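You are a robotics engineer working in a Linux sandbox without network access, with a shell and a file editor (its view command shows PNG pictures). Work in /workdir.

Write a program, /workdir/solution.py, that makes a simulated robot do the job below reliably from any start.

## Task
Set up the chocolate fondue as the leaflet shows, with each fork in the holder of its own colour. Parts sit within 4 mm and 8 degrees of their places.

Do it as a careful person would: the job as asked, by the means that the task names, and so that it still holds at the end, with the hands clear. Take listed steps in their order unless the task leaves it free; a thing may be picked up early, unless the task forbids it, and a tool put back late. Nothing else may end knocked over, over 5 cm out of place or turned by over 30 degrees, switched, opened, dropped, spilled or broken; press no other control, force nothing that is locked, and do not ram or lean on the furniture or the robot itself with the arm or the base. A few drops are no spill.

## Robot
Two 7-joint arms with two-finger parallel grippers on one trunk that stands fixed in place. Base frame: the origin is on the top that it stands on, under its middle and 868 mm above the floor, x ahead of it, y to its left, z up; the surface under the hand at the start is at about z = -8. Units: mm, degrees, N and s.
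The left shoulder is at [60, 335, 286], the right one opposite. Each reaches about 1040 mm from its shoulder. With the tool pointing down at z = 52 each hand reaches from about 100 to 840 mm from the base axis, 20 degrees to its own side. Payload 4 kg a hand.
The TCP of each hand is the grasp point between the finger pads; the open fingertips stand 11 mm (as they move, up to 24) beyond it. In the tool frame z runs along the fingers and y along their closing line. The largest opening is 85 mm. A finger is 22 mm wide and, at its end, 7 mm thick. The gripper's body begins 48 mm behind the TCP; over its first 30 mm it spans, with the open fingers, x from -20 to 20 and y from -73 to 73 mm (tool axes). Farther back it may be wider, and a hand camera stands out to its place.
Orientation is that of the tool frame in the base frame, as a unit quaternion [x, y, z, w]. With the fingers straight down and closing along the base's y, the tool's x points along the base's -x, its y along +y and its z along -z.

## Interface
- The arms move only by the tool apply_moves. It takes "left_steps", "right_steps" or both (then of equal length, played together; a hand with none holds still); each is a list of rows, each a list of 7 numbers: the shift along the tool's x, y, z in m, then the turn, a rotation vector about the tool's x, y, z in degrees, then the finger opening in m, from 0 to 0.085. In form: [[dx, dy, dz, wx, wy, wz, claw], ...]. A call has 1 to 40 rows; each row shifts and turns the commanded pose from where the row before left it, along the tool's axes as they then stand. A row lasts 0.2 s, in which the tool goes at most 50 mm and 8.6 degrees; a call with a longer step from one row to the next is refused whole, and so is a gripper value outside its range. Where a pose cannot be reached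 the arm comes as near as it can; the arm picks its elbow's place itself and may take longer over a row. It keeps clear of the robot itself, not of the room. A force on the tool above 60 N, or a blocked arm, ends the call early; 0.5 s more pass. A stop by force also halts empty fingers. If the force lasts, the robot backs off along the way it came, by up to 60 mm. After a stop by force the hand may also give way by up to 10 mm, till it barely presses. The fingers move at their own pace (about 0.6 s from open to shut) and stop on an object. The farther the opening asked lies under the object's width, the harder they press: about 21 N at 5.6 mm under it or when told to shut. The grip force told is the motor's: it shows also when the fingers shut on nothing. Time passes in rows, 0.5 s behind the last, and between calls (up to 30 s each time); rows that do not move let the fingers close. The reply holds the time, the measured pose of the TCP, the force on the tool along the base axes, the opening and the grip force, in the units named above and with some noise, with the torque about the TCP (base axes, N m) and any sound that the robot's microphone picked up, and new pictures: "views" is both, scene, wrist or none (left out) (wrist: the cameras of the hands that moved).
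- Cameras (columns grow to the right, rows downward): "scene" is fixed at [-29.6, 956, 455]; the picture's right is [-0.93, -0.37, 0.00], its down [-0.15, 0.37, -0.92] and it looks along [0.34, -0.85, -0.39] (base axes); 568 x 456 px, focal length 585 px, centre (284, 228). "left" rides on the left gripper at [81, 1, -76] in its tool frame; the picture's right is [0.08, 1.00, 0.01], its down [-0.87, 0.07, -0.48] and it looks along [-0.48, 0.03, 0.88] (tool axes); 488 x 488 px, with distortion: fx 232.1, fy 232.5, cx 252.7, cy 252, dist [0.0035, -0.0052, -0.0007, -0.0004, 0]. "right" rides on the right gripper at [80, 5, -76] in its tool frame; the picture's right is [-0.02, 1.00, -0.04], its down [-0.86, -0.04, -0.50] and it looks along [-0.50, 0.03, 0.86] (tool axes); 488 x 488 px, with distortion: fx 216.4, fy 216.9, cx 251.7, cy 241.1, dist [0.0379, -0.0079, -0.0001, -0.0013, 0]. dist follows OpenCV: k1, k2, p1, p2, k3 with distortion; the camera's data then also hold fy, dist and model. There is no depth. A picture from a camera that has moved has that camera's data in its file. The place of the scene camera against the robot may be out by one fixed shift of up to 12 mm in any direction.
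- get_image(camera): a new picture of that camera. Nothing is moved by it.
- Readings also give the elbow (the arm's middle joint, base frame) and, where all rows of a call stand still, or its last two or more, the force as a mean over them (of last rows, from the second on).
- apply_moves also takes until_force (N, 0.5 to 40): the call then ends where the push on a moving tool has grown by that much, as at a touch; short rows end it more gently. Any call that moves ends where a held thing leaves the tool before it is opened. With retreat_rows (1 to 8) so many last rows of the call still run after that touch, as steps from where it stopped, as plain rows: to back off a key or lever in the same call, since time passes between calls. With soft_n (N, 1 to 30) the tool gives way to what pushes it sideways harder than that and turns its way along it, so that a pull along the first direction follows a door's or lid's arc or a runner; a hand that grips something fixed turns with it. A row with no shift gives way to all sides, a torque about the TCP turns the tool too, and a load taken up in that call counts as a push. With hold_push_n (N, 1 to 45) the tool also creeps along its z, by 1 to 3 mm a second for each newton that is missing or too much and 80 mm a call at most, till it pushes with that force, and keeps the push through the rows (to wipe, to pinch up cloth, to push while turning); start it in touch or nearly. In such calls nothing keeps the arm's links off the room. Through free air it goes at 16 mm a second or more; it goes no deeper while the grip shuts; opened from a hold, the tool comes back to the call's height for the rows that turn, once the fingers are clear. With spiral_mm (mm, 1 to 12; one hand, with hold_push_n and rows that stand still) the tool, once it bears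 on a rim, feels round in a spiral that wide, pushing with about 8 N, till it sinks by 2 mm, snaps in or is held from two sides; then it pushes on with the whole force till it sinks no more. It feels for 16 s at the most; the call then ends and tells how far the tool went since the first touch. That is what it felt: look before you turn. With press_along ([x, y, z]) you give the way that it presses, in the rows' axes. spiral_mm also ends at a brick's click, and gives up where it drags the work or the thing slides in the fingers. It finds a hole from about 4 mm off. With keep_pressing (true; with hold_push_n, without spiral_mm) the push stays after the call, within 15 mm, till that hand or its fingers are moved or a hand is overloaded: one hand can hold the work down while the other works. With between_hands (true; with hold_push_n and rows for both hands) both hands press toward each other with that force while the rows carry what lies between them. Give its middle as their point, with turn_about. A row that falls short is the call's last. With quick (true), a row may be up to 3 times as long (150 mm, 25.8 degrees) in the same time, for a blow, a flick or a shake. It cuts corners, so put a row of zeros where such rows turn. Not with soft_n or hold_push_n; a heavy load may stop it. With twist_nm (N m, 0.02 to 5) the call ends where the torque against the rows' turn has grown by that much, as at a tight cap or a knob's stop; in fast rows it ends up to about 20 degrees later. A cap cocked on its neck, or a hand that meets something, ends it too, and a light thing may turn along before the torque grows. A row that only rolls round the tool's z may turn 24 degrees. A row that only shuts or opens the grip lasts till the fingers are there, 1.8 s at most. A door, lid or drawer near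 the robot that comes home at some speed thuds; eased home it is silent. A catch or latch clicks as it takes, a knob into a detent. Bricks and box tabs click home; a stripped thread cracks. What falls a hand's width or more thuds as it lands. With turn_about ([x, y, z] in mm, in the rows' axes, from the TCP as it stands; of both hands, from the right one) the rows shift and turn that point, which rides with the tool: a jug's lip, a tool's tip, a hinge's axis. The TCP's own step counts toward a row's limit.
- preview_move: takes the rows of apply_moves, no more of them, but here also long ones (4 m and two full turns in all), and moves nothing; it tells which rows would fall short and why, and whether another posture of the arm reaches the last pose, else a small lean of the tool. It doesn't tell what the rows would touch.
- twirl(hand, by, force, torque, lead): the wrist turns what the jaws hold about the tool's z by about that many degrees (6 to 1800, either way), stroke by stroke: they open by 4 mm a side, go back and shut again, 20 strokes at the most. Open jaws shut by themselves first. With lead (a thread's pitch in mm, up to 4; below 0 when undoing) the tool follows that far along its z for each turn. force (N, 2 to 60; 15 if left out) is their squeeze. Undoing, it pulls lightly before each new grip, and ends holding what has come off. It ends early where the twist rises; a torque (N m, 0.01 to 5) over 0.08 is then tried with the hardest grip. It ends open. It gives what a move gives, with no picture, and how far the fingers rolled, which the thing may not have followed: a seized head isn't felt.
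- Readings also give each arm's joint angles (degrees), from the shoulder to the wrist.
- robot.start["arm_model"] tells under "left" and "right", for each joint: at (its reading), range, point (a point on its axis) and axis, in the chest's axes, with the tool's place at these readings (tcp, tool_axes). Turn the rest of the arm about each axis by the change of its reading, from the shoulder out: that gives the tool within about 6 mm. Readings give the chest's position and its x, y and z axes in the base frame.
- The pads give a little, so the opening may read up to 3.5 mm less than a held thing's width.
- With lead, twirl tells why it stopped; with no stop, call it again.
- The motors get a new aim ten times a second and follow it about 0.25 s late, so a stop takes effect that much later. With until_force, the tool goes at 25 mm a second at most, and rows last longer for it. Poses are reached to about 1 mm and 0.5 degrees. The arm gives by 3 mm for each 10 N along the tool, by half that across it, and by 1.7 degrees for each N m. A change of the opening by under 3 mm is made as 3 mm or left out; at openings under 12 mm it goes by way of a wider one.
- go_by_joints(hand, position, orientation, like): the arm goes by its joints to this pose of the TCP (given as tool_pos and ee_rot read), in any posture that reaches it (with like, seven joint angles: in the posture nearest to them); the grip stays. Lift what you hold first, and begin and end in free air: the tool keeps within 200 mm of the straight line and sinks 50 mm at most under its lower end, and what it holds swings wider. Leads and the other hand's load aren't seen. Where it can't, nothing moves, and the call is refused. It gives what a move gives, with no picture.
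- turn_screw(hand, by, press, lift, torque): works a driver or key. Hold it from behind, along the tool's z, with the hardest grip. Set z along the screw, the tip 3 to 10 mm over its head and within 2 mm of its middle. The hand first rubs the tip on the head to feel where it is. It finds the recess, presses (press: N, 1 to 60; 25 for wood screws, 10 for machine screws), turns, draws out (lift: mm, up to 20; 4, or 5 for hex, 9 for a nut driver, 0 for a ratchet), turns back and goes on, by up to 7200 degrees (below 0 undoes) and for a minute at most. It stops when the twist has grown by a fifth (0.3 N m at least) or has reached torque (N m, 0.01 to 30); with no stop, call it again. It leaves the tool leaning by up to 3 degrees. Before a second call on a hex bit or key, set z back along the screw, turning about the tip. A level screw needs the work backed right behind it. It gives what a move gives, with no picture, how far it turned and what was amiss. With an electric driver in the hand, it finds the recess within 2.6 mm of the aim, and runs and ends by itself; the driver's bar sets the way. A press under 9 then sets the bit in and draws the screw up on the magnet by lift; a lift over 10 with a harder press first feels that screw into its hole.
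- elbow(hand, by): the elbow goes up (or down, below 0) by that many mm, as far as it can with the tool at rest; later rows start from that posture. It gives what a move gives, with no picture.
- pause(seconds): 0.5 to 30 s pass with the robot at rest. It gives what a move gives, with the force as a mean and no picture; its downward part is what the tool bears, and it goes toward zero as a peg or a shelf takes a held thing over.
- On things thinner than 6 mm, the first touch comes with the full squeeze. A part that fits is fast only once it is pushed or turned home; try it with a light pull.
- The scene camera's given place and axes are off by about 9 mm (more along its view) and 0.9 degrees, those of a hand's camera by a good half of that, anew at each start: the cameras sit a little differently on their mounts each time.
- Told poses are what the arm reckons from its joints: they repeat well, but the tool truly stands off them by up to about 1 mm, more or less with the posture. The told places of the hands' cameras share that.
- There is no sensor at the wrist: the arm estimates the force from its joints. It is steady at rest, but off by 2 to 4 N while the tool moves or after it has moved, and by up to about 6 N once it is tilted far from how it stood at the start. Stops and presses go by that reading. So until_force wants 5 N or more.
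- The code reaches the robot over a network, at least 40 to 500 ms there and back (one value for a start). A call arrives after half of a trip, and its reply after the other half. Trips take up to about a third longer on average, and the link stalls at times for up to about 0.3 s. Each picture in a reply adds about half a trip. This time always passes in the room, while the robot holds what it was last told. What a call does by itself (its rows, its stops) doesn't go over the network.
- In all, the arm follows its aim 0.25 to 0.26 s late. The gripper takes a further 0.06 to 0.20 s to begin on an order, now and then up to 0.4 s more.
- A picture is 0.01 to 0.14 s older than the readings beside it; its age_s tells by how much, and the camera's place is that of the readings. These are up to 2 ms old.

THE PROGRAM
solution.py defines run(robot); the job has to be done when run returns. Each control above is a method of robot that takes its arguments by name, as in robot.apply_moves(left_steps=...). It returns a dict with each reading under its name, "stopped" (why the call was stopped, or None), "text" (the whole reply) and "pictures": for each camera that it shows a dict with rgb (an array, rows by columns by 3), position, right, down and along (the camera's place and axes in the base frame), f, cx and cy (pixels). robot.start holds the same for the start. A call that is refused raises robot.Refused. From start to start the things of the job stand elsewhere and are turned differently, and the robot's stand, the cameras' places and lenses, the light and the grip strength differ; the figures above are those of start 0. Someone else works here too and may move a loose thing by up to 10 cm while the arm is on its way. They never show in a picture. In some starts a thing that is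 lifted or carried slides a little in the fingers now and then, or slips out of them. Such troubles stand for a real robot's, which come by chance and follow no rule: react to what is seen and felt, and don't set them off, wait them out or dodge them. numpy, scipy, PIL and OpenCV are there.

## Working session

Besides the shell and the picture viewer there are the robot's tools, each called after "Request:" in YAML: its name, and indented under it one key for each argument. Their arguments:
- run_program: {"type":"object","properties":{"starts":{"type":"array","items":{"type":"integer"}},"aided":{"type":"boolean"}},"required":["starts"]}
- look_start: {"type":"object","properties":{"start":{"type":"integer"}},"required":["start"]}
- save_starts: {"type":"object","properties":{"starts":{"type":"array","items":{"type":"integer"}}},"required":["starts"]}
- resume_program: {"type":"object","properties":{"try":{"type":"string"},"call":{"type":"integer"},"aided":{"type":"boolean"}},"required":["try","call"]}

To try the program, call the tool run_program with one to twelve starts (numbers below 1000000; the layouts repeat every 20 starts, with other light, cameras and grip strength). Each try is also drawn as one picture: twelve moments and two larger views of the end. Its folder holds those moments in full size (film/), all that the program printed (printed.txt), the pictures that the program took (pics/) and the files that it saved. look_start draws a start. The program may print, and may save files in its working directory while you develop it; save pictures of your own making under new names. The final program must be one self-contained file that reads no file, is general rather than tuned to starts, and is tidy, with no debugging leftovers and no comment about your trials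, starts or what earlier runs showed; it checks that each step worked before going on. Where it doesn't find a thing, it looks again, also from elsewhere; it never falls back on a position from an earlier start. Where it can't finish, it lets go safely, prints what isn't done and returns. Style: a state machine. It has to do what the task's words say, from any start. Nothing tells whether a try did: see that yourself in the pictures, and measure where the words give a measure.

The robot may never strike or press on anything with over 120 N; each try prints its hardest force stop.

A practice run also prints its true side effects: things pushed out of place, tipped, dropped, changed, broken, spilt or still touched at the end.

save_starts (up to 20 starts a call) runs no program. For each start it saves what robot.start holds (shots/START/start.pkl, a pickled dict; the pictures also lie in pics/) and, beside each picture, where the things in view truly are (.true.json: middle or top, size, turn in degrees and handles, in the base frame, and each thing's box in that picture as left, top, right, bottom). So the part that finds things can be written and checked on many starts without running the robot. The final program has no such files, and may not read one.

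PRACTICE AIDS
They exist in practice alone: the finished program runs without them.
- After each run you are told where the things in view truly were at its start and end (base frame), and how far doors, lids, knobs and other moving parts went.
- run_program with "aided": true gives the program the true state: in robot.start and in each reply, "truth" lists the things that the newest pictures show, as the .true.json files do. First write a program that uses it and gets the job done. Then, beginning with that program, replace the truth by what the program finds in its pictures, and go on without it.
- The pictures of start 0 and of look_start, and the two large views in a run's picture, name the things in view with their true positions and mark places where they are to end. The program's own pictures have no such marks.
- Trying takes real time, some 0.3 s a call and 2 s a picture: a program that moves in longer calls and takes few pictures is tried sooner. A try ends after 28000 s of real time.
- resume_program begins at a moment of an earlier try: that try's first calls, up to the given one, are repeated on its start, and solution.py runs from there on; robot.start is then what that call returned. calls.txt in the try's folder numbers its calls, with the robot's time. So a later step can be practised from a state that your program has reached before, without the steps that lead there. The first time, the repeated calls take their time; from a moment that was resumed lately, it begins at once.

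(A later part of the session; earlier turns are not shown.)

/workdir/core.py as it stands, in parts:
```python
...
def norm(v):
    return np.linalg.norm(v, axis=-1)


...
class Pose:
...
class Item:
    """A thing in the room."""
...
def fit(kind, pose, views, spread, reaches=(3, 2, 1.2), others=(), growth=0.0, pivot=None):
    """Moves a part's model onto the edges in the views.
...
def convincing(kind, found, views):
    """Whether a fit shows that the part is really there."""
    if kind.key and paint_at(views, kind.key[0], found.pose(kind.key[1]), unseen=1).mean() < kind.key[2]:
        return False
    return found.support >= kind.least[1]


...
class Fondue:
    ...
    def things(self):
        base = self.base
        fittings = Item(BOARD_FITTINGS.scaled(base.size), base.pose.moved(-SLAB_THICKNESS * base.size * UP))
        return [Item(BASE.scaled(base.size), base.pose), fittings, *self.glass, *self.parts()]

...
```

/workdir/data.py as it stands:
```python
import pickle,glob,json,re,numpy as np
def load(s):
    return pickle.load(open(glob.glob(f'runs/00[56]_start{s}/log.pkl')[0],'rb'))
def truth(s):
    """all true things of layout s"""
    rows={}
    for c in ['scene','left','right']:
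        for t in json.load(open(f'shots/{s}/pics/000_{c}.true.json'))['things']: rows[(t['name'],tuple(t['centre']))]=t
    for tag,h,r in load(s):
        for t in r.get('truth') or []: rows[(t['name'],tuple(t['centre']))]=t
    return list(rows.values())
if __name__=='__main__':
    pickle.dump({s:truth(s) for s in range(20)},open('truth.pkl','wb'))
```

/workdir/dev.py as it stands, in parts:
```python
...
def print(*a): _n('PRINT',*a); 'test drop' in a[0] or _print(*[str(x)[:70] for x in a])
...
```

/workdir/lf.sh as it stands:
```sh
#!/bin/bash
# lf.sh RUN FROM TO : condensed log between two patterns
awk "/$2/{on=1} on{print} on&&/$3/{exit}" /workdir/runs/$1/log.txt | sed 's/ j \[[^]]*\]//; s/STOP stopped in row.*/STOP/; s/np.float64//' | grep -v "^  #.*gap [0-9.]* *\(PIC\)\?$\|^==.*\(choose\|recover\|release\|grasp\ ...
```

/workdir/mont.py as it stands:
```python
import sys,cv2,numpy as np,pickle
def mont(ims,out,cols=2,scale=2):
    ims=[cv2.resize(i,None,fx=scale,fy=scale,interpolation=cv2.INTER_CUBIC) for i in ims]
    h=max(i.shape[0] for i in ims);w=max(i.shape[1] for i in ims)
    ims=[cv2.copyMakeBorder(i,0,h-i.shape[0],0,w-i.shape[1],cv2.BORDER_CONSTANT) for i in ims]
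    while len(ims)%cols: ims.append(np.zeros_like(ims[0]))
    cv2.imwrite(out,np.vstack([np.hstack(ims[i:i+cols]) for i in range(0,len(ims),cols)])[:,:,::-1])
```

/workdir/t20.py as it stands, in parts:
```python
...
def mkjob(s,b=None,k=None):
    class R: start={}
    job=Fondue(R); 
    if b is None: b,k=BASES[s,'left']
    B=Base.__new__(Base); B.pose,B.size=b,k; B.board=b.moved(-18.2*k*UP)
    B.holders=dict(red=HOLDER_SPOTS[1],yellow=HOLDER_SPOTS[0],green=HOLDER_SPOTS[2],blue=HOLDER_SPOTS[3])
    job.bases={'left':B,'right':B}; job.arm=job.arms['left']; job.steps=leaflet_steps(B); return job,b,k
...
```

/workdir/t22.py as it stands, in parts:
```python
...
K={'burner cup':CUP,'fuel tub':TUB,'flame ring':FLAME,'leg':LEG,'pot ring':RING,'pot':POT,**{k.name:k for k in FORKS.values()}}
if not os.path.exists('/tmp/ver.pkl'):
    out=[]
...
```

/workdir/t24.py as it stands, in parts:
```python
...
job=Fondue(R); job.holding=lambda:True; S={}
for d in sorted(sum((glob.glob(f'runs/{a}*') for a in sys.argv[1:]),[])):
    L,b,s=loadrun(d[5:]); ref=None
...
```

Request:
run_program:
  starts: [40,42,44,46,48,49]
  aided: true

```text
start 40: the program ran to its end; ended at 1238 s after 520 calls; force stops 0; side effects: none; picture: runs/018_start40/film.png
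truly, at the start (base frame, mm): burner cup middle [225.0, 268.0, 16.0], turned 160.0 degrees; fuel paste tub middle [269.0, 489.0, 20.0], turned 49.0 degrees; flame ring middle [203.0, 465.0, 13.0], turned -59.0 degrees; iron leg middle [261.0, 240.0, 53.0], turned -100.0 degrees; iron leg middle [313.0, 238.0, 53.0], turned -110.0 degrees; iron leg middle [378.0, 233.0, 53.0], turned -121.0 degrees; pot ring middle [318.0, 389.0, 19.0], turned 20.0 degrees; chocolate pot middle [452.0, -234.0, 37.0], turned 86.0 degrees; green dipping fork middle [241.0, -126.0, 80.0], turned 170.0 degrees; red dipping fork middle [244.0, -185.0, 80.0], turned -87.0 degrees; blue dipping fork middle [248.0, -244.0, 80.0], turned -87.0 degrees; yellow dipping fork middle [251.0, -303.0, 80.0], turned -87.0 degrees; citrus press lever middle [630.0, 646.0, 332.0], turned to -0.0 degrees (shut 0.0, open 65.0); orange half middle [338.0, 599.0, 22.0], turned 93.0 degrees; orange half middle [333.0, 678.0, 22.0], turned 93.0 degrees; breakfast board middle [334.0, 667.0, -2.0], turned 93.0 degrees
truly, at the end (base frame, mm): burner cup middle [283.0, 75.0, 34.0], turned 176.0 degrees; fuel paste tub middle [283.0, 76.0, 42.0], turned -38.0 degrees; flame ring middle [284.0, 74.0, 56.0], turned 3.0 degrees; iron leg middle [249.0, 126.0, 71.0], turned -179.0 degrees; iron leg middle [344.0, 78.0, 71.0], turned -166.0 degrees; iron leg middle [256.0, 21.0, 71.0], turned 152.0 degrees; pot ring middle [278.0, 67.0, 112.0], turned 153.0 degrees; chocolate pot middle [284.0, 48.0, 136.0], turned -88.0 degrees; green dipping fork middle [250.0, -35.0, 98.0], turned -129.0 degrees; red dipping fork middle [314.0, 187.0, 98.0], turned -144.0 degrees; blue dipping fork middle [328.0, -36.0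, 98.0], turned -74.0 degrees; yellow dipping fork middle [239.0, 185.0, 98.0], turned -66.0 degrees; juice glass middle [217.0, 682.0, 33.0], turned 93.0 degrees; orange half middle [328.0, 757.0, 22.0], turned 93.0 degrees
truly, parts that move: citrus press lever turns from 0 (shut) to 65 (open) degrees: -0 at the start, -0 to -0 on the way, -0 at the end; nutcracker lever turns from 0 (shut) to 62 (open) degrees: -0 at the start, -0 to -0 on the way, -0 at the end; nut mill crank turns from 0 (shut) to 360 (open) degrees: 0 at the start, 0 to 0 on the way, 0 at the end; oat flaker crank turns from 0 (shut) to 360 (open) degrees: 0 at the start, 0 to 0 on the way, 0 at the end
The yellow fork may have moved.
The fondue is set up.

start 42: the program ran to its end; ended at 925 s after 322 calls; force stops 0; side effects: none; picture: runs/018_start42/film.png
truly, at the start (base frame, mm): burner cup middle [217.0, 314.0, 15.0], turned -118.0 degrees; fuel paste tub middle [254.0, 547.0, 19.0], turned 75.0 degrees; flame ring middle [225.0, 437.0, 12.0], turned -139.0 degrees; iron leg middle [268.0, 307.0, 51.0], turned 104.0 degrees; iron leg middle [339.0, 324.0, 51.0], turned -35.0 degrees; iron leg middle [375.0, 297.0, 51.0], turned 120.0 degrees; pot ring middle [347.0, 422.0, 18.0], turned -86.0 degrees; chocolate pot middle [397.0, -228.0, 36.0], turned 64.0 degrees; green dipping fork middle [256.0, -76.0, 78.0], turned -86.0 degrees; red dipping fork middle [260.0, -135.0, 78.0], turned -86.0 degrees; blue dipping fork middle [264.0, -193.0, 78.0], turned -86.0 degrees; yellow dipping fork middle [269.0, -252.0, 78.0], turned -86.0 degrees; citrus press lever middle [631.0, 699.0, 315.0], turned to -0.0 degrees (shut 0.0, open 65.0); nutcracker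 lever middle [649.0, 450.0, 216.0], turned to -0.0 degrees (shut 0.0, open 62.0); leaflet middle [579.0, 85.0, 123.0], turned -88.0 degrees; orange half middle [343.0, 649.0, 21.0], turned 94.0 degrees
truly, at the end (base frame, mm): burner cup middle [296.0, 124.0, 33.0], turned -100.0 degrees; fuel paste tub middle [296.0, 124.0, 41.0], turned 153.0 degrees; flame ring middle [296.0, 123.0, 55.0], turned 139.0 degrees; iron leg middle [143.0, 357.0, 4.0], turned -89.0 degrees; iron leg middle [357.0, 128.0, 69.0], turned -11.0 degrees; iron leg middle [269.0, 69.0, 69.0], turned 138.0 degrees; pot ring middle [347.0, 422.0, 18.0], turned -86.0 degrees; chocolate pot middle [397.0, -228.0, 36.0], turned 64.0 degrees; green dipping fork middle [256.0, -76.0, 78.0], turned -86.0 degrees; red dipping fork middle [260.0, -135.0, 78.0], turned -86.0 degrees; blue dipping fork middle [264.0, -193.0, 78.0], turned -86.0 degrees; yellow dipping fork middle [269.0, -252.0, 78.0], turned -86.0 degrees; juice glass middle [222.0, 730.0, 31.0], turned 94.0 degrees; juice glass middle [229.0, 630.0, 31.0], turned 94.0 degrees; orange half middle [332.0, 806.0, 21.0], turned 94.0 degrees; raclette pan middle [124.0, 925.0, 1.0], turned 4.0 degrees
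truly, parts that move: citrus press lever turns from 0 (shut) to 65 (open) degrees: -0 at the start, -0 to -0 on the way, -0 at the end; nutcracker lever turns from 0 (shut) to 62 (open) degrees: -0 at the start, -0 to -0 on the way, -0 at the end; nut mill crank turns from 0 (shut) to 360 (open) degrees: 0 at the start, 0 to 0 on the way, 0 at the end; oat flaker crank turns from 0 (shut) to 360 (open) degrees: 0 at the start, 0 to 0 on the way, 0 at the end
leg 3: not found
Not done: leg 3, pot ring, pot, red fork, yellow fork, green fork, blu

start 44: the program ran to its end; ended at 1203 s after 464 calls; force stops 0; side effects: none; picture: runs/018_start44/film.png
truly, at the start (base frame, mm): burner cup middle [198.0, 294.0, 15.0], turned -102.0 degrees; fuel paste tub middle [231.0, 194.0, 19.0], turned 67.0 degrees; flame ring middle [287.0, 350.0, 12.0], turned -168.0 degrees; iron leg middle [305.0, 116.0, 52.0], turned 5.0 degrees; iron leg middle [340.0, 152.0, 52.0], turned -21.0 degrees; iron leg middle [420.0, 116.0, 52.0], turned 158.0 degrees; pot ring middle [342.0, 238.0, 18.0], turned 151.0 degrees; chocolate pot middle [447.0, -394.0, 36.0], turned 111.0 degrees; green dipping fork middle [259.0, -255.0, 79.0], turned -85.0 degrees; red dipping fork middle [264.0, -314.0, 79.0], turned -85.0 degrees; blue dipping fork middle [268.0, -373.0, 79.0], turned -85.0 degrees; yellow dipping fork middle [273.0, -433.0, 79.0], turned -85.0 degrees; nutcracker lever middle [639.0, 276.0, 185.0], turned to -0.0 degrees (shut 0.0, open 62.0); orange half middle [340.0, 471.0, 22.0], turned 95.0 degrees; nutcracker middle [610.0, 274.0, 25.0], turned -85.0 degrees; leaflet middle [571.0, -17.0, 123.0], turned -84.0 degrees
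truly, at the end (base frame, mm): burner cup middle [297.0, -54.0, 33.0], turned -16.0 degrees; fuel paste tub middle [297.0, -55.0, 41.0], turned -110.0 degrees; flame ring middle [265.0, -25.0, 49.0], turned 30.0 degrees; iron leg middle [262.0, -2.0, 70.0], turned 115.0 degrees; iron leg middle [359.0, -47.0, 70.0], turned 117.0 degrees; iron leg middle [271.0, -108.0, 70.0], turned 74.0 degrees; pot ring middle [292.0, -44.0, 112.0], turned 35.0 degrees; chocolate pot middle [299.0, -79.0, 135.0], turned -86.0 degrees; green dipping fork middle [266.0, -163.0, 97.0], turned 74.0 degrees; red dipping fork middle [330.0, 59.0, 97.0], turned -171.0 degrees
truly, parts that move: nutcracker lever turns from 0 (shut) to 62 (open) degrees: -0 at the start, -0 to -0 on the way, -0 at the end; oat flaker crank turns from 0 (shut) to 360 (open) degrees: 0 at the start, 0 to 0 on the way, 0 at the end
The fondue is set up.

start 46: the program ran to its end; ended at 1525 s after 654 calls; force stops 0; side effects: none; picture: runs/018_start46/film.png
truly, at the start (base frame, mm): burner cup middle [223.0, 223.0, 20.0], turned 101.0 degrees; fuel paste tub middle [280.0, 261.0, 24.0], turned -137.0 degrees; flame ring middle [359.0, 398.0, 17.0], turned -161.0 degrees; iron leg middle [319.0, 164.0, 55.0], turned -111.0 degrees; iron leg middle [357.0, 191.0, 55.0], turned -91.0 degrees; iron leg middle [391.0, 174.0, 55.0], turned -130.0 degrees; pot ring middle [379.0, 286.0, 23.0], turned -95.0 degrees; chocolate pot middle [319.0, -399.0, 40.0], turned -37.0 degrees; green dipping fork middle [216.0, -174.0, 81.0], turned -95.0 degrees; red dipping fork middle [211.0, -230.0, 81.0], turned -95.0 degrees; blue dipping fork middle [206.0, -287.0, 81.0],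 turned -95.0 degrees; yellow dipping fork middle [201.0, -343.0, 81.0], turned -95.0 degrees; citrus press lever middle [706.0, 525.0, 322.0], turned to -0.0 degrees (shut 0.0, open 65.0); nutcracker lever middle [682.0, 276.0, 216.0], turned to -0.0 degrees (shut 0.0, open 62.0); leaflet middle [564.0, -47.0, 129.0], turned -94.0 degrees; granite base middle [284.0, 10.0, 35.0], turned -95.0 degrees
truly, at the end (base frame, mm): burner cup middle [284.0, 10.0, 37.0], turned 20.0 degrees; fuel paste tub middle [285.0, 10.0, 44.0], turned 157.0 degrees; flame ring middle [284.0, 10.0, 58.0], turned 85.0 degrees; iron leg middle [342.0, 4.0, 72.0], turned 154.0 degrees; iron leg middle [259.0, 63.0, 72.0], turned 133.0 degrees; iron leg middle [251.0, -38.0, 72.0], turned -161.0 degrees; pot ring middle [293.0, 9.0, 112.0], turned -95.0 degrees; chocolate pot middle [283.0, -16.0, 134.0], turned -95.0 degrees; green dipping fork middle [215.0, -172.0, 81.0], turned -95.0 degrees; red dipping fork middle [249.0, -140.0, 30.0], turned -16.0 degrees; blue dipping fork middle [206.0, -287.0, 81.0], turned -95.0 degrees; yellow dipping fork middle [201.0, -343.0, 81.0], turned -95.0 degrees
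truly, parts that move: citrus press lever turns from 0 (shut) to 65 (open) degrees: -0 at the start, -0 to -0 on the way, -0 at the end; nutcracker lever turns from 0 (shut) to 62 (open) degrees: -0 at the start, -0 to -0 on the way, -0 at the end; oat flaker crank turns from 0 (shut) to 360 (open) degrees: 0 at the start, 0 to 0 on the way, 0 at the end
red fork: neither hand can get at it
red fork: neither hand can get at it
red fork: neither hand can get at it
red fork: neither hand can get at it
red fork: neither hand can get at it
red fork: neither hand can get at it
red fork: neither hand can get at it
red fork: neither hand can get at it
red fork: neither hand can get at it
red fork: neither hand can get at it
red fork: neither hand can get at it
red fork: neither hand can get at it
red fork: neither hand can get at it
red fork: neither hand can get at it
Not done: red fork, yellow fork, green fork, blue fork

start 48: the program ran to its end; ended at 1415 s after 608 calls; force stops 0; side effects: none; picture: runs/018_start48/film.png
truly, at the start (base frame, mm): burner cup middle [210.0, 111.0, 15.0], turned -80.0 degrees; fuel paste tub middle [180.0, 204.0, 19.0], turned -81.0 degrees; flame ring middle [167.0, 341.0, 12.0], turned -156.0 degrees; iron leg middle [297.0, 102.0, 50.0], turned -163.0 degrees; iron leg middle [331.0, 139.0, 50.0], turned 98.0 degrees; iron leg middle [397.0, 103.0, 50.0], turned 55.0 degrees; pot ring middle [331.0, 235.0, 18.0], turned -83.0 degrees; chocolate pot middle [385.0, -274.0, 35.0], turned 128.0 degrees; green dipping fork middle [267.0, -248.0, 76.0], turned -83.0 degrees; red dipping fork middle [273.0, -304.0, 76.0], turned -83.0 degrees; blue dipping fork middle [280.0, -361.0, 76.0], turned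 -83.0 degrees; yellow dipping fork middle [287.0, -417.0, 76.0], turned -83.0 degrees; leaflet middle [587.0, -99.0, 124.0], turned -90.0 degrees; nutcracker lever middle [631.0, 288.0, 217.0], turned to -0.0 degrees (shut 0.0, open 62.0); granite base middle [295.0, -55.0, 30.0], turned -83.0 degrees; fondue board middle [314.0, -52.0, 16.0], turned -83.0 degrees
truly, at the end (base frame, mm): burner cup middle [296.0, -54.0, 32.0], turned 137.0 degrees; fuel paste tub middle [296.0, -54.0, 39.0], turned -164.0 degrees; flame ring middle [295.0, -54.0, 53.0], turned -128.0 degrees; iron leg middle [354.0, -47.0, 67.0], turned 174.0 degrees; iron leg middle [201.0, 162.0, 10.0], turned 7.0 degrees; iron leg middle [272.0, -108.0, 67.0], turned -103.0 degrees; pot ring middle [331.0, 235.0, 18.0], turned -83.0 degrees; chocolate pot middle [385.0, -274.0, 35.0], turned 128.0 degrees; green dipping fork middle [267.0, -248.0, 76.0], turned -83.0 degrees; red dipping fork middle [273.0, -304.0, 76.0], turned -83.0 degrees; blue dipping fork middle [280.0, -361.0, 76.0], turned -83.0 degrees; yellow dipping fork middle [287.0, -417.0, 76.0], turned -83.0 degrees
truly, parts that move: nutcracker lever turns from 0 (shut) to 62 (open) degrees: -0 at the start, -0 to -0 on the way, -0 at the end; citrus press lever turns from 0 (shut) to 65 (open) degrees: -0 at the start, -0 to -0 on the way, -0 at the end; nut mill crank turns from 0 (shut) to 360 (open) degrees: 0 at the start, 0 to 0 on the way, 0 at the end
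Not done: leg 3, pot ring, pot, red fork, yellow fork, green fork, blu

start 49: the program ran to its end; ended at 2859 s after 1092 calls; force stops 0; side effects: none; picture: runs/018_start49/film.png
truly, at the start (base frame, mm): burner cup middle [201.0, 194.0, 20.0], turned 137.0 degrees; fuel paste tub middle [243.0, 285.0, 24.0], turned 147.0 degrees; flame ring middle [216.0, 353.0, 17.0], turned 30.0 degrees; iron leg middle [287.0, 168.0, 57.0], turned 98.0 degrees; iron leg middle [344.0, 153.0, 57.0], turned -171.0 degrees; iron leg middle [377.0, 171.0, 57.0], turned 173.0 degrees; pot ring middle [346.0, 279.0, 23.0], turned -84.0 degrees; chocolate pot middle [428.0, -395.0, 41.0], turned 113.0 degrees; green dipping fork middle [271.0, -218.0, 85.0], turned 120.0 degrees; red dipping fork middle [272.0, -291.0, 85.0], turned -84.0 degrees; blue dipping fork middle [278.0, -351.0, 85.0], turned -84.0 degrees; yellow dipping fork middle [284.0, -411.0, 85.0], turned -84.0 degrees; granite base middle [302.0, -27.0, 36.0], turned -84.0 degrees; nutcracker lever middle [641.0, 308.0, 201.0], turned to -0.0 degrees (shut 0.0, open 62.0); citrus press lever middle [624.0, 557.0, 326.0], turned to -0.0 degrees (shut 0.0, open 65.0); fondue board middle [321.0, -25.0, 21.0], turned -84.0 degrees
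truly, at the end (base frame, mm): burner cup middle [302.0, -27.0, 38.0], turned -158.0 degrees; fuel paste tub middle [302.0, -26.0, 46.0], turned 103.0 degrees; flame ring middle [302.0, -26.0, 61.0], turned 51.0 degrees; iron leg middle [265.0, 24.0, 75.0], turned 24.0 degrees; iron leg middle [276.0, -84.0, 75.0], turned -135.0 degrees; iron leg middle [363.0, -21.0, 75.0], turned 65.0 degrees; pot ring middle [298.0, -36.0, 117.0], turned 155.0 degrees; chocolate pot middle [305.0, -54.0, 141.0], turned -84.0 degrees; green dipping fork middle [311.0, -153.0, 31.0], turned 145.0 degrees; red dipping fork middle [331.0, 85.0, 103.0], turned 69.0 degrees; blue dipping fork middle [278.0, -351.0, 85.0], turned -84.0 degrees; yellow dipping fork middle [253.0, 83.0, 103.0], turned 5.0 degrees; raclette pan middle [109.0, 769.0, 6.0], turned 6.0 degrees; raclette pan middle [207.0, 779.0, 6.0], turned 6.0 degrees; raclette pan middle [304.0, 788.0, 6.0], turned 6.0 degrees
truly, parts that move: nutcracker lever turns from 0 (shut) to 62 (open) degrees: -0 at the start, -0 to -0 on the way, -0 at the end; citrus press lever turns from 0 (shut) to 65 (open) degrees: -0 at the start, -0 to -0 on the way, -0 at the end; nut mill crank turns from 0 (shut) to 360 (open) degrees: 0 at the start, 0 to 0 on the way, 0 at the end; oat flaker crank turns from 0 (shut) to 360 (open) degrees: 0 at the start, 0 to 0 on the way, 0 at the end
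flame ring: it slipped out of the fingers
flame ring: it slipped out of the fingers
pot ring: it slipped out of the fingers
The red fork may have moved.
The red fork may have moved.
green fork: neither hand can get at it
green fork: neither hand can get at it
green fork: neither hand can get at it
green fork: neither hand can get at it
green fork: neither hand can get at it
green fork: neither hand can get at it
green fork: neither hand can get at it
green fork: neither hand can get at it
green fork: not found
Not done: green fork, blue fork
```

```bash
cd /workdir; python3 rep.py 018; cat > tk.py <<'E'
"""tk.py RUN NAME: track true positions"""
from off import *
import sys
D=pickle.load(open(f'runs/{sys.argv[1]}/log.pkl','rb')); seen=[]
for step,state,h,e in D['log']:
    if e['pictures']:
        for t in e.get('truth') or []:
            if sys.argv[2] in t['name'] and 'centre' in t and state not in('lift','carry','seat'):
                if not any(norm(np.array(t['centre'])-c)<3 for c in seen[-(3 if 'leg' in t['name'] else 1):]): seen.append(t['centre']); print(e['n'],step,state,t['centre'],t['tilt'],t['yaw'])
                last=e['n']
E
python3 tk.py 018_start44 flame; grep -n "DROP" runs/018_start44/log.txt; ./lf.sh 018_start48 "DROP leg 3" "finish" | grep "plan\|fallen\|INSPECTED" | cut -c1-140| head -20
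```

```text
018_start40 forks 2.2/2 2.9/2 3.3/2 2.7/1 | 
018_start42 forks 147.2/0 88.6/0 205.1/0 264.1/0 | slide fuel tub/carry#106 [3 0 0] tilt1
018_start44 forks 3.3/2 3.5/2 3.4/2 2.5/2 | slide leg 1/lift#141 [ 2  0 19] tilt1
018_start46 forks 50.0/89 83.3/1 197.8/0 254.0/0 | 
018_start48 forks 139.1/0 83.1/0 196.3/0 252.6/0 | 
018_start49 forks 3.2/2 39.6/89 208.4/0 3.7/2 | SLIP flame ring/lift#119 z82; SLIP flame ring/lift#152 z72; SLIP pot ring/lift#361 z88
7  find_base [287.0, 350.0, 12.0] 0 -168.0
130 flame ring verify [297.0, -52.0, 56.0] 0 50.0
166 leg 1 grasp [270.0, -22.0, 49.0] 90 30.0
254 leg 3 verify [265.0, -25.0, 48.0] 90 30.0
221:DROP leg 1 3 18
309:DROP leg 2 1 19
547:DROP red fork 3 23
640:DROP yellow fork 6 27
```

```bash
cd /workdir && for r in 40 42 44 46 48 49; do echo "-- $r"; grep "DROP\|INSPECTED\|plan REST\|plan .* -[456][0-9] " runs/018_start$r/log.txt | cut -c1-100 | sed 's/ place.*//; s/  */ /g' | awk '/DROP/{n=0} n++<4' | tr '\n' ';' | sed "s/DROP/\nDROP/g; s/INSPECTED//g; s/[(')]//g"; echo; done
```

```text
-- 40

DROP leg 2 1 13;
DROP leg 3 3 17;  [250.2 -303.4 80.5], 0.1, , [0.00 0.00 1.00];
DROP red fork 3 23;
DROP blue fork 0 10;
-- 42

DROP leg 2 1 13;
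DROP leg 3 2 8;  False;  False;  False;
-- 44

DROP leg 1 3 18;
DROP leg 2 1 19;
DROP red fork 3 23;
DROP yellow fork 6 27;  [320.5 -453.8 9.0], 90.3, , [0.43 -0.90 -0.01]; plan yellow fork right [-245 30 -0] held [-180 -60 0] open 37 cost 37.8;
-- 46

DROP leg 1 3 18;
DROP leg 2 4 16;  [344.7 226.8 32.4], 64.7, , [-0.21 0.88 0.43]; plan leg 3 right [-76 5 -0] held [-180 -60 0] open 38 cost 28.2;  [259.0 62.2 73.5], 0.4, , [0.00 0.01 1.00];
DROP red fork 6 29;  [248.9 -139.6 29.5], 88.3, , [0.27 0.96 0.03];  [249.1 -139.4 29.9], 88.4, , [0.27 0.96 0.03];  [249.2 -139.8 30.5], 89.2, , [0.27 0.96 0.01];
-- 48
 plan flame ring right [-51 -40 0] held [-30 -40 0] open 67 cost 31.6;
DROP leg 2 3 20;  [279.9 131.4 9.1], 89.5, VAGUE, [-0.98 -0.21 0.01]; plan REST leg 3 right [12 -11 0] held [0 -80 180] open 27 cost 32.6;  [199.3 223.8 8.9], 89.8, , [-0.12 0.99 0.00];
-- 49

DROP leg 1 4 18;  [330.9 184.9 19.4], 99.7, VAGUE, [0.75 0.64 -0.17];
DROP leg 2 3 16; plan REST leg 3 right [-140 -10 -0] held [0 -70 180] open 39 cost 28.4;  [437.1 -254.5 14.2], 89.5, , [0.10 -1.00 0.01];
DROP red fork 5 23;  False;  [311.0 -153.5 28.9], 87.6, , [0.59 0.81 0.04];  False;
DROP yellow fork 4 27;  False;  False;  False;
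```

```bash
cd /workdir && python3 - <<'E'
from off import *
D=pickle.load(open('runs/018_start44/log.pkl','rb'))
for step,state,h,e in D['log']:
    if 128<e['n']<170:
        t=[t for t in e.get('truth') or [] if 'flame' in t['name']] if e['pictures'] else []
        print(e['n'],state,h[0],np.round(e[h+'_tool_pos']),round(e[h+'_finger_gap']),t and t[0]['centre'],'thud' in e['text'] and 'THUD' or '')
E
./lf.sh 018_start48 "DROP leg 2" "finish" | cut -c1-150| sed -n 1,200p | grep -v TRUE | head -44
```

```text
129 verify r [297. -52. 153.] 71 [] 
130 verify r [297. -52. 153.] 71 [297.0, -52.0, 56.0] 
132 approach r [342. 151. 183.] 71 [] 
133 approach r [342. 151. 183.] 71 [297.0, -52.0, 56.0] 
134 approach r [339. 152.  84.] 71 [] 
135 approach r [340. 152.  84.] 71 [297.0, -52.0, 56.0] 
136 grasp r [340. 152.  84.] 39 [] 
137 grasp r [340. 152.  83.] 39 [] 
138 grasp r [340. 152.  83.] 15 [] 
139 grasp r [340. 152.  83.] 15 [297.0, -52.0, 56.0] 
140 lift r [340. 152. 133.] 14 [] 
141 lift r [339. 152. 133.] 14 [297.0, -52.0, 56.0] 
142 lift r [325. 100. 249.] 29 [] THUD
143 lift r [325. 100. 248.] 0 [] 
144 recover r [325. 100. 248.] 8 [] 
145 recover r [325.  99. 308.] 8 [] 
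146 search r [ 380. -238.  243.] 85 [] 
147 search r [ 380. -238.  243.] 85 [297.0, -52.0, 56.0] 
148 search r [ 250. -238.  241.] 85 [] 
149 search r [ 250. -238.  241.] 85 [297.0, -52.0, 56.0] 
150 search r [ 249. -107.  241.] 85 [] 
151 search r [ 249. -108.  242.] 85 [297.0, -52.0, 56.0] 
152 search r [ 381. -108.  241.] 85 [] 
153 search r [ 381. -108.  241.] 85 [297.0, -52.0, 56.0] 
154 search r [380.  22. 242.] 85 [] 
155 search r [380.  22. 242.] 85 [297.0, -52.0, 56.0] 
156 search r [250.  22. 242.] 85 [] 
157 search r [250.  22. 241.] 85 [297.0, -52.0, 56.0] 
159 approach r [420. 117. 139.] 70 [] 
160 approach r [420. 117. 139.] 70 [297.0, -52.0, 56.0] 
161 approach r [421. 116.  90.] 70 [] 
162 approach r [421. 116.  91.] 70 [297.0, -52.0, 56.0] 
163 grasp r [421. 116.  91.] 39 [] 
164 grasp r [421. 115.  81.] 39 [] 
165 grasp r [421. 115.  81.] 15 [] 
166 grasp r [421. 115.  81.] 15 [270.0, -22.0, 49.0] 
167 lift r [421. 115. 131.] 15 [] 
168 lift r [421. 115. 131.] 15 [270.0, -22.0, 49.0] 
169 carry r [ 270. -107.  147.] 15 [] 
DROP leg 2 3 20
PRINT leg 2: test drop
== leg 2 search t=389.6
   confirm leg v6 sup 0.92 n 178 d [0.4 1.9 -0.0] -> [297.4 102.7 3.1] lean 0.3 yaw 0.0 mid [297.3 102.9 50.4]
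   confirm green fork v6 sup 0.84 n 547 d [0.9 -0.1 -0.0] -> [267.0 -248.0 1.6] lean 0.1 yaw -0.1 mid [267.0 -247.9 75.2]
   fallen leg 0.72 lead 0.006 @[275.5 126.6 27.4] lean 56.9 [0.84 0.05 0.55]
   INSPECT leg mid [275.5 126.6 27.4] lean 57
   fallen leg 0.74 lead 0.077 @[279.9 131.4 9.1] lean 89.5 [-0.98 -0.21 0.01]
   INSPECTED ('[279.9 131.4 9.1]', 89.5, 'VAGUE', '[-0.98 -0.21 0.01]')
  plan leg 2 right [-247 -0 0] held [112 0 0] open 38 cost 8.8 place [353.8 -47.2 19.2] lean 0.0 yaw -23.1
== leg 2 approach t=436.9
   confirm leg v1 sup 0.92 n 75 d [0.8 1.5 -0.0] -> [297.9 102.4 3.1] lean 0.6 yaw 0.0 mid [297.6 102.8 50.4]
   confirm pot ring v1 sup 0.85 n 111 d [0.1 1.6 0.1] -> [322.8 234.8 13.3] lean 0.4 yaw 36.7 mid [322.7 234.8 16.9]
   confirm leg v1 sup 0.84 n 82 d [0.5 1.4 0.0] -> [297.5 102.2 3.1] lean 0.8 yaw 0.0 mid [297.3 102.8 50.4]
   confirm leg v2 sup 0.87 n 157 d [0.7 1.4 -0.0] -> [297.7 102.3 3.1] lean 0.7 yaw 0.0 mid [297.5 102.8 50.4]
   hold sup 0.66 n 44  d [0.0 -0.2 -0.4] rot [0.1 0.0 0.0] -> [297.3 102.1 3.5] lean 0.7 yaw -0.2
   hold sup 0.74 n 42  d [0.1 -0.1 -0.2] rot [0.1 0.0 -0.0] -> [297.3 102.6 53.2] lean 0.7 yaw -0.2
== leg 2 carry t=466.3
   hold sup 0.64 n 42  d [-0.1 -0.1 -1.0] rot [0.0 -0.0 -0.0] -> [353.1 -47.7 67.5] lean 0.3 yaw -22.9
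== leg 2 seat t=470.9
  #206 r ap 16 until p [354.4 -47.2 96.0] a [-270.3 0.5 0.0] F [1.3 -0.6 0.3] gap 14.0 STOP
  #207 r ap 7 until p [354.4 -47.2 96.0] a [-270.3 0.3 0.0] F [1.6 -0.6 0.3] gap 14.0 STOP
   hold sup 0.78 n 45  d [-0.0 0.1 -0.5] rot [-0.1 -0.0 0.0] -> [354.3 -46.8 20.5] lean 0.1 yaw -22.8
  part rel target [0.2 0.7 1.3] lean 0.1 yaw 0.2
== leg 2 verify t=484.3
   confirm leg v1 sup 0.88 n 59 d [0.4 0.3 -0.4] -> [354.2 -47.0 18.9] lean 0.4 yaw -23.1 mid [354.0 -46.7 66.2]
  plan REST leg 3 right [12 -11 0] held [0 -80 180] open 27 cost 32.6 place [200.0 176.5 8.8] lean 90.0 yaw 96.9
== leg 3 approach t=486.6
   confirm pot ring v1 sup 0.91 n 150 d [0.1 1.2 -0.2] -> [322.7 234.5 13.0] lean 0.1 yaw 36.9 mid [322.7 234.5 16.6]
   confirm leg v1 sup 0.80 n 90 d [-0.1 0.3 -0.0] -> [326.1 141.5 8.7] lean 89.7 yaw -168.0 mid [279.8 131.6 8.9]
   hold sup 0.80 n 45  d [0.0 -0.1 0.7] rot [0.0 0.0 0.0] -> [326.0 141.3 8.0] lean 89.5 yaw -167.9
   hold sup 0.83 n 46  d [0.0 -0.1 0.7] rot [0.0 0.0 0.0] -> [326.1 142.3 58.0] lean 89.5 yaw -167.9
== leg 3 rest t=514.1
  #227 r ap 29 until p [191.5 248.9 31.0] a [-83.2 -9.7 0.2] F [1.2 -0.7 0.0] gap 14.0 STOP
  #228 r ap 4 until p [191.6 249.3 30.6] a [-83.2 -9.7 0.2] F [1.1 -1.8 1.0] gap 14.0 STOP
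   INSPECT leg mid [194.3 223.4 8.8] lean 90
   fallen leg 0.78 lead 0.044 @[199.3 223.8 8.9] lean 89.8 [-0.12 0.99 0.00]
   INSPECTED ('[199.3 223.8 8.9]', 89.8, '', '[-0.12 0.99 0.00]')
  plan REST leg 3 right [-83 -0 0] held [-180 -90 0] open 38 cost 21.3 place [206.9 119.3 8.8] lean 90.0 yaw 96.9
== leg 3 approach t=552.4
   confirm pot ring v1 sup 0.86 n 81 d [0.7 0.8 -0.2] -> [323.3 234.0 13.1] lean 0.6 yaw 36.3 mid [323.3 234.0 16.7]
   confirm leg v1 sup 0.81 n 88 d [0.2 0.2 0.4] -> [205.1 177.1 9.1] lean 90.3 yaw 96.8 mid [199.5 224.1 8.9]
   hold sup 0.82 n 44  d [0.1 0.1 0.9] rot [-0.0 0.0 -0.0] -> [205.2 177.0 7.8] lean 89.8 yaw 97.2
   hold sup 0.83 n 47  d [-0.1 0.1 -0.9] rot [-0.0 -0.0 0.0] -> [205.0 177.2 58.8] lean 89.8 yaw 97.2
```

```bash
cd /workdir && cat > mv.py <<'E'
"""mv.py RUN..: things that moved while not in the hand"""
from off import *
import sys,glob
NM=lambda st:{'burner cup':'cup','fuel tub':'fuel','pot':'chocolate pot'}.get(st,st.replace('fork','dip').rstrip(' 123'))
for d in sorted(sum((glob.glob(f'runs/{a}*') for a in sys.argv[1:]),[])):
    if not os.path.exists(d+'/log.pkl'): continue
    D=pickle.load(open(d+'/log.pkl','rb')); last={}; legs=[]; handled=set()
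    for step,state,h,e in D['log']:
        if state in('lift','carry','seat','rest','centre','release'):
            for k in list(last):
                if NM(step) in k: del last[k]
            if 'leg' in step: handled.add('leg')
        if not e['pictures']: continue
        for t in e.get('truth') or []:
            if 'centre' not in t: continue
            nm,c=t['name'],np.array(t['centre'])
            if nm=='iron leg':
                if not handled and not any(norm(c-x)<4 for x in legs):
                    legs.append(c)
                    if len(legs)>3: print(d[5:],'LEG',c,e['n'],step,state)
                continue
            if not any(k in nm for k in('cup','fuel','flame','pot','dip','granite','fondue board','leaflet')) or 'cheese' in nm: continue
            if nm in last and norm(c-last[nm][0])>4: print(d[5:],nm[:12],last[nm][0],'->',c,'tilt',t.get('tilt'),f"#{last[nm][1]}-{e['n']} t={e['t']:.0f}",step,state,'tool',np.round(e[h+'_tool_pos']))
            last[nm]=c,e['n']
E
python3 mv.py 010 011 014 016 017 018 | sed 's/\. / /g; s/\.\]/]/g; s/  */ /g'; python3 tk.py 018_start44 leg
```

```text
011_start0 flame ring [203 465 13] -> [224 370 13] tilt 0 #112-114 t=279 flame ring approach tool [203 463 65]
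014_start1 flame ring [191 373 11] -> [176 315 11] tilt 0 #121-123 t=290 flame ring approach tool [191 372 62]
016_start10 flame ring [197 164 16] -> [172 243 16] tilt 0 #125-136 t=313 flame ring search tool [379 118 192]
017_start36 burner cup [268 340 19] -> [248 276 19] tilt 0 #101-103 t=255 burner cup approach tool [269 340 74]
017_start37 fuel paste t [238 341 23] -> [219 287 23] tilt 0 #91-93 t=235 fuel tub approach tool [238 340 80]
017_start37 blue dipping [327 -26 99] -> [333 -25 99] tilt 6 #566-571 t=1306 green fork verify tool [248 -17 264]
017_start37 yellow dippi [253 193 99] -> [260 196 99] tilt 4 #608-612 t=1400 blue fork grasp tool [338 -31 156]
017_start39 burner cup [187 449 19] -> [168 392 19] tilt 0 #70-72 t=187 burner cup approach tool [187 448 75]
017_start39 flame ring [276 52 59] -> [278 48 65] tilt 15 #308-310 t=754 leg 3 lift tool [270 124 107]
018_start44 fuel paste t [298 -51 41] -> [297 -55 41] tilt 0 #162-166 t=427 leg 1 grasp tool [421 115 81]
018_start44 flame ring [297 -52 56] -> [270 -22 49] tilt 90 #162-166 t=427 leg 1 grasp tool [421 115 81]
018_start44 flame ring [270 -22 49] -> [265 -25 48] tilt 90 #246-250 t=635 leg 3 seat tool [263 -1 101]
018_start49 green dippin [ 271 -218 85] -> [ 311 -153 31] tilt 89 #436-442 t=1036 red fork search tool [ 380 -512 242]
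7  find_base [305.0, 116.0, 52.0] 0 5.0
7  find_base [340.0, 152.0, 52.0] 0 -21.0
7  find_base [420.0, 116.0, 52.0] 0 158.0
179 leg 1 verify [271.0, -108.0, 70.0] 0 74.0
182 leg 2 approach [305.0, 116.0, 52.0] 0 5.0
182 leg 2 approach [339.0, 150.0, 52.0] 0 -26.0
232 leg 2 verify [359.0, -47.0, 70.0] 0 117.0
232 leg 2 verify [271.0, -108.0, 70.0] 0 74.0
235 leg 3 approach [305.0, 116.0, 52.0] 0 5.0
254 leg 3 verify [262.0, -2.0, 70.0] 0 115.0
254 leg 3 verify [359.0, -47.0, 70.0] 0 117.0
254 leg 3 verify [271.0, -108.0, 70.0] 0 74.0
```

```bash
cd /workdir && grep "plan REST\|INSPECTED\|preview" runs/018_start48/log.txt | cut -c1-130 | sed -n 4,12p; grep "fallen leg" runs/018_start4[89]/log.txt | awk '{printf "%s/%s/%s ", $4,$6,$13}'; echo; ./lf.sh 018_start49 "DROP red" "yellow fork approach" | grep -v "TRUE\|hold sup\|confirm" | cut -c1-130 | head -30
```

```text
  plan REST leg 3 right [-83 -0 0] held [-180 -90 0] open 38 cost 21.3 place [206.9 119.3 8.8] lean 90.0 yaw 96.9
   INSPECTED ('[204.3 166.9 8.9]', 89.9, '', '[-0.12 0.99 0.00]')
  plan REST leg 3 right [-83 -0 -0] held [-180 -90 0] open 38 cost 21.3 place [200.0 176.5 8.8] lean 90.0 yaw 96.9
   INSPECTED ('[187.9 222.3 8.7]', 90.0, '', '[-0.12 0.99 0.00]')
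  plan REST leg 3 right [-83 -0 -0] held [-180 -90 0] open 38 cost 21.7 place [206.9 119.3 8.8] lean 90.0 yaw 96.9
   INSPECTED ('[200.9 166.3 8.5]', 89.9, 'VAGUE', '[-0.12 0.99 0.00]')
  plan REST leg 3 right [-83 -0 -0] held [-180 -90 0] open 38 cost 21.3 place [200.0 176.5 8.8] lean 90.0 yaw 96.9
   INSPECTED ('[193.6 227.4 8.6]', 90.3, 'VAGUE', '[-0.12 0.99 -0.01]')
  plan REST leg 3 right [-83 0 -0] held [-180 -90 0] open 38 cost 21.3 place [206.9 119.3 8.8] lean 90.0 yaw 96.9
0.72/0.006/0.05 0.74/0.077/-0.21 0.78/0.044/0.99 0.77/0.080/0.99 0.78/0.068/0.99 0.74/0.080/0.99 0.74/0.099/0.99 0.74/0.091/0.99 0.70/0.045/0.99 0.76/0.125/0.99 0.79/0.080/0.99 0.75/0.112/0.99 0.75/0.090/0.99 0.76/0.068/0.99 0.79/0.118/0.99 0.76/0.113/0.99 0.77/0.089/0.99 0.75/0.093/0.99 0.66/0.051/0.62 0.63/0.111/0.64 0.76/0.096/-1.00 
DROP red fork 5 23
PRINT red fork: test drop
== red fork search t=1027.5
   fallen red fork 0.77 lead 0.791 @[170.8 -236.4 0.9] lean 89.7 [-0.36 0.93 0.00]
   INSPECT red fork mid [170.8 -236.4 0.9] lean 90
   INSPECTED False
   fallen green fork 0.56 lead 0.339 @[311.2 -157.2 38.7] lean 70.3 [0.61 0.72 0.34]
   INSPECT green fork mid [311.2 -157.2 38.7] lean 70
   fallen green fork 0.68 lead 0.824 @[311.0 -153.5 28.9] lean 87.6 [0.59 0.81 0.04]
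   INSPECTED ('[311.0 -153.5 28.9]', 87.6, '', '[0.59 0.81 0.04]')
   fallen red fork 0.66 lead 0.443 @[168.8 -237.8 -3.0] lean 86.2 [-0.32 0.94 0.07]
   INSPECT red fork mid [168.8 -237.8 -3.0] lean 86
   INSPECTED False
   fallen green fork 0.52 lead 0.403 @[312.3 -153.7 32.5] lean 95.3 [0.56 0.82 -0.09]
   INSPECT green fork mid [312.3 -153.7 32.5] lean 95
   fallen green fork 0.64 lead 0.789 @[311.2 -153.5 29.2] lean 88.3 [0.58 0.81 0.03]
   INSPECTED ('[311.2 -153.5 29.2]', 88.3, '', '[0.58 0.81 0.03]')
   fallen red fork 0.35 lead 0.108 @[465.7 38.1 79.3] lean 70.1 [-0.19 0.92 0.34]
   fallen red fork 0.78 lead 0.693 @[172.8 -235.5 6.2] lean 95.7 [-0.39 0.91 -0.10]
   INSPECT red fork mid [172.8 -235.5 6.2] lean 96
   INSPECTED False
   standing red fork 0.40 [313.0 -134.8 23.2] lean 2.4 yaw 0.0
  plan red fork left [-262 -2 1] held [98 0 0] open 37 cost 12.1 place [330.3 88.1 25.2] lean 0.0 yaw -54.3
== red fork approach t=1332.0
PRINT The red fork may have moved.
   INSPECT red fork mid [313.4 -131.6 101.1] lean 2
   fallen red fork 0.50 lead 0.181 @[187.8 -230.4 19.5] lean 70.4 [-0.03 0.94 0.34]
   INSPECTED ('[187.8 -230.4 19.5]', 70.4, '', '[-0.03 0.94 0.34]')
  plan red fork right [-88 20 0] held [-180 -50 0] open 37 cost 24.6 place [330.6 88.5 25.3] lean 0.0 yaw -24.3
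== red fork approach t=1382.3
```

```bash
cd /workdir && cat > t27.py <<'E'
from t20 import *
D=pickle.load(open('/tmp/ver.pkl','rb')); R={}
for d,n,step,v,b,s in D:
    job,_,_=mkjob(0,b,s); i=[x.name for x in job.steps].index(step)
    if i>8 or d=='017_start39': continue
    for x in job.steps[:min(i,7)+1]: x.placed=Item(x.kind,b@Pose(x.spot))
    for x in job.steps[:min(i,8)]:
        f=fit(x.kind,x.placed.pose,[v],(2,2,.5,1,1,2),others=[t for t in job.things() if t is not x.placed])
        if f.count>=30: R.setdefault((x.kind.name,job.steps[i].kind.name.split()[-1] if i>7 else job.steps[i].kind.name),[]).append((f.support,f.count,convincing(x.kind,f,[v])))
for k in sorted(R): a=np.array(R[k]); print(k,len(a),'sup',np.percentile(a[:,0],[0,50]).round(2),'n',np.median(a[:,1]),'fail',int((1-a[:,2]).sum()))
E
python3 t27.py
```

```text
('burner cup', 'fuel tub') 9 sup [0.6  0.68] n 79.0 fail 0
('flame ring', 'leg') 27 sup [0.79 0.86] n 78.0 fail 0
('flame ring', 'pot ring') 9 sup [0.72 0.82] n 72.0 fail 0
('leg', 'fork') 2 sup [0.64 0.71] n 48.5 fail 0
('leg', 'leg') 23 sup [0.58 0.77] n 56.0 fail 0
('leg', 'pot ring') 12 sup [0.57 0.74] n 37.5 fail 0
('pot', 'fork') 9 sup [0.53 0.75] n 194.0 fail 0
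('pot ring', 'fork') 9 sup [0.49 0.63] n 63.0 fail 8
('pot ring', 'pot') 9 sup [0.48 0.63] n 60.0 fail 7
```

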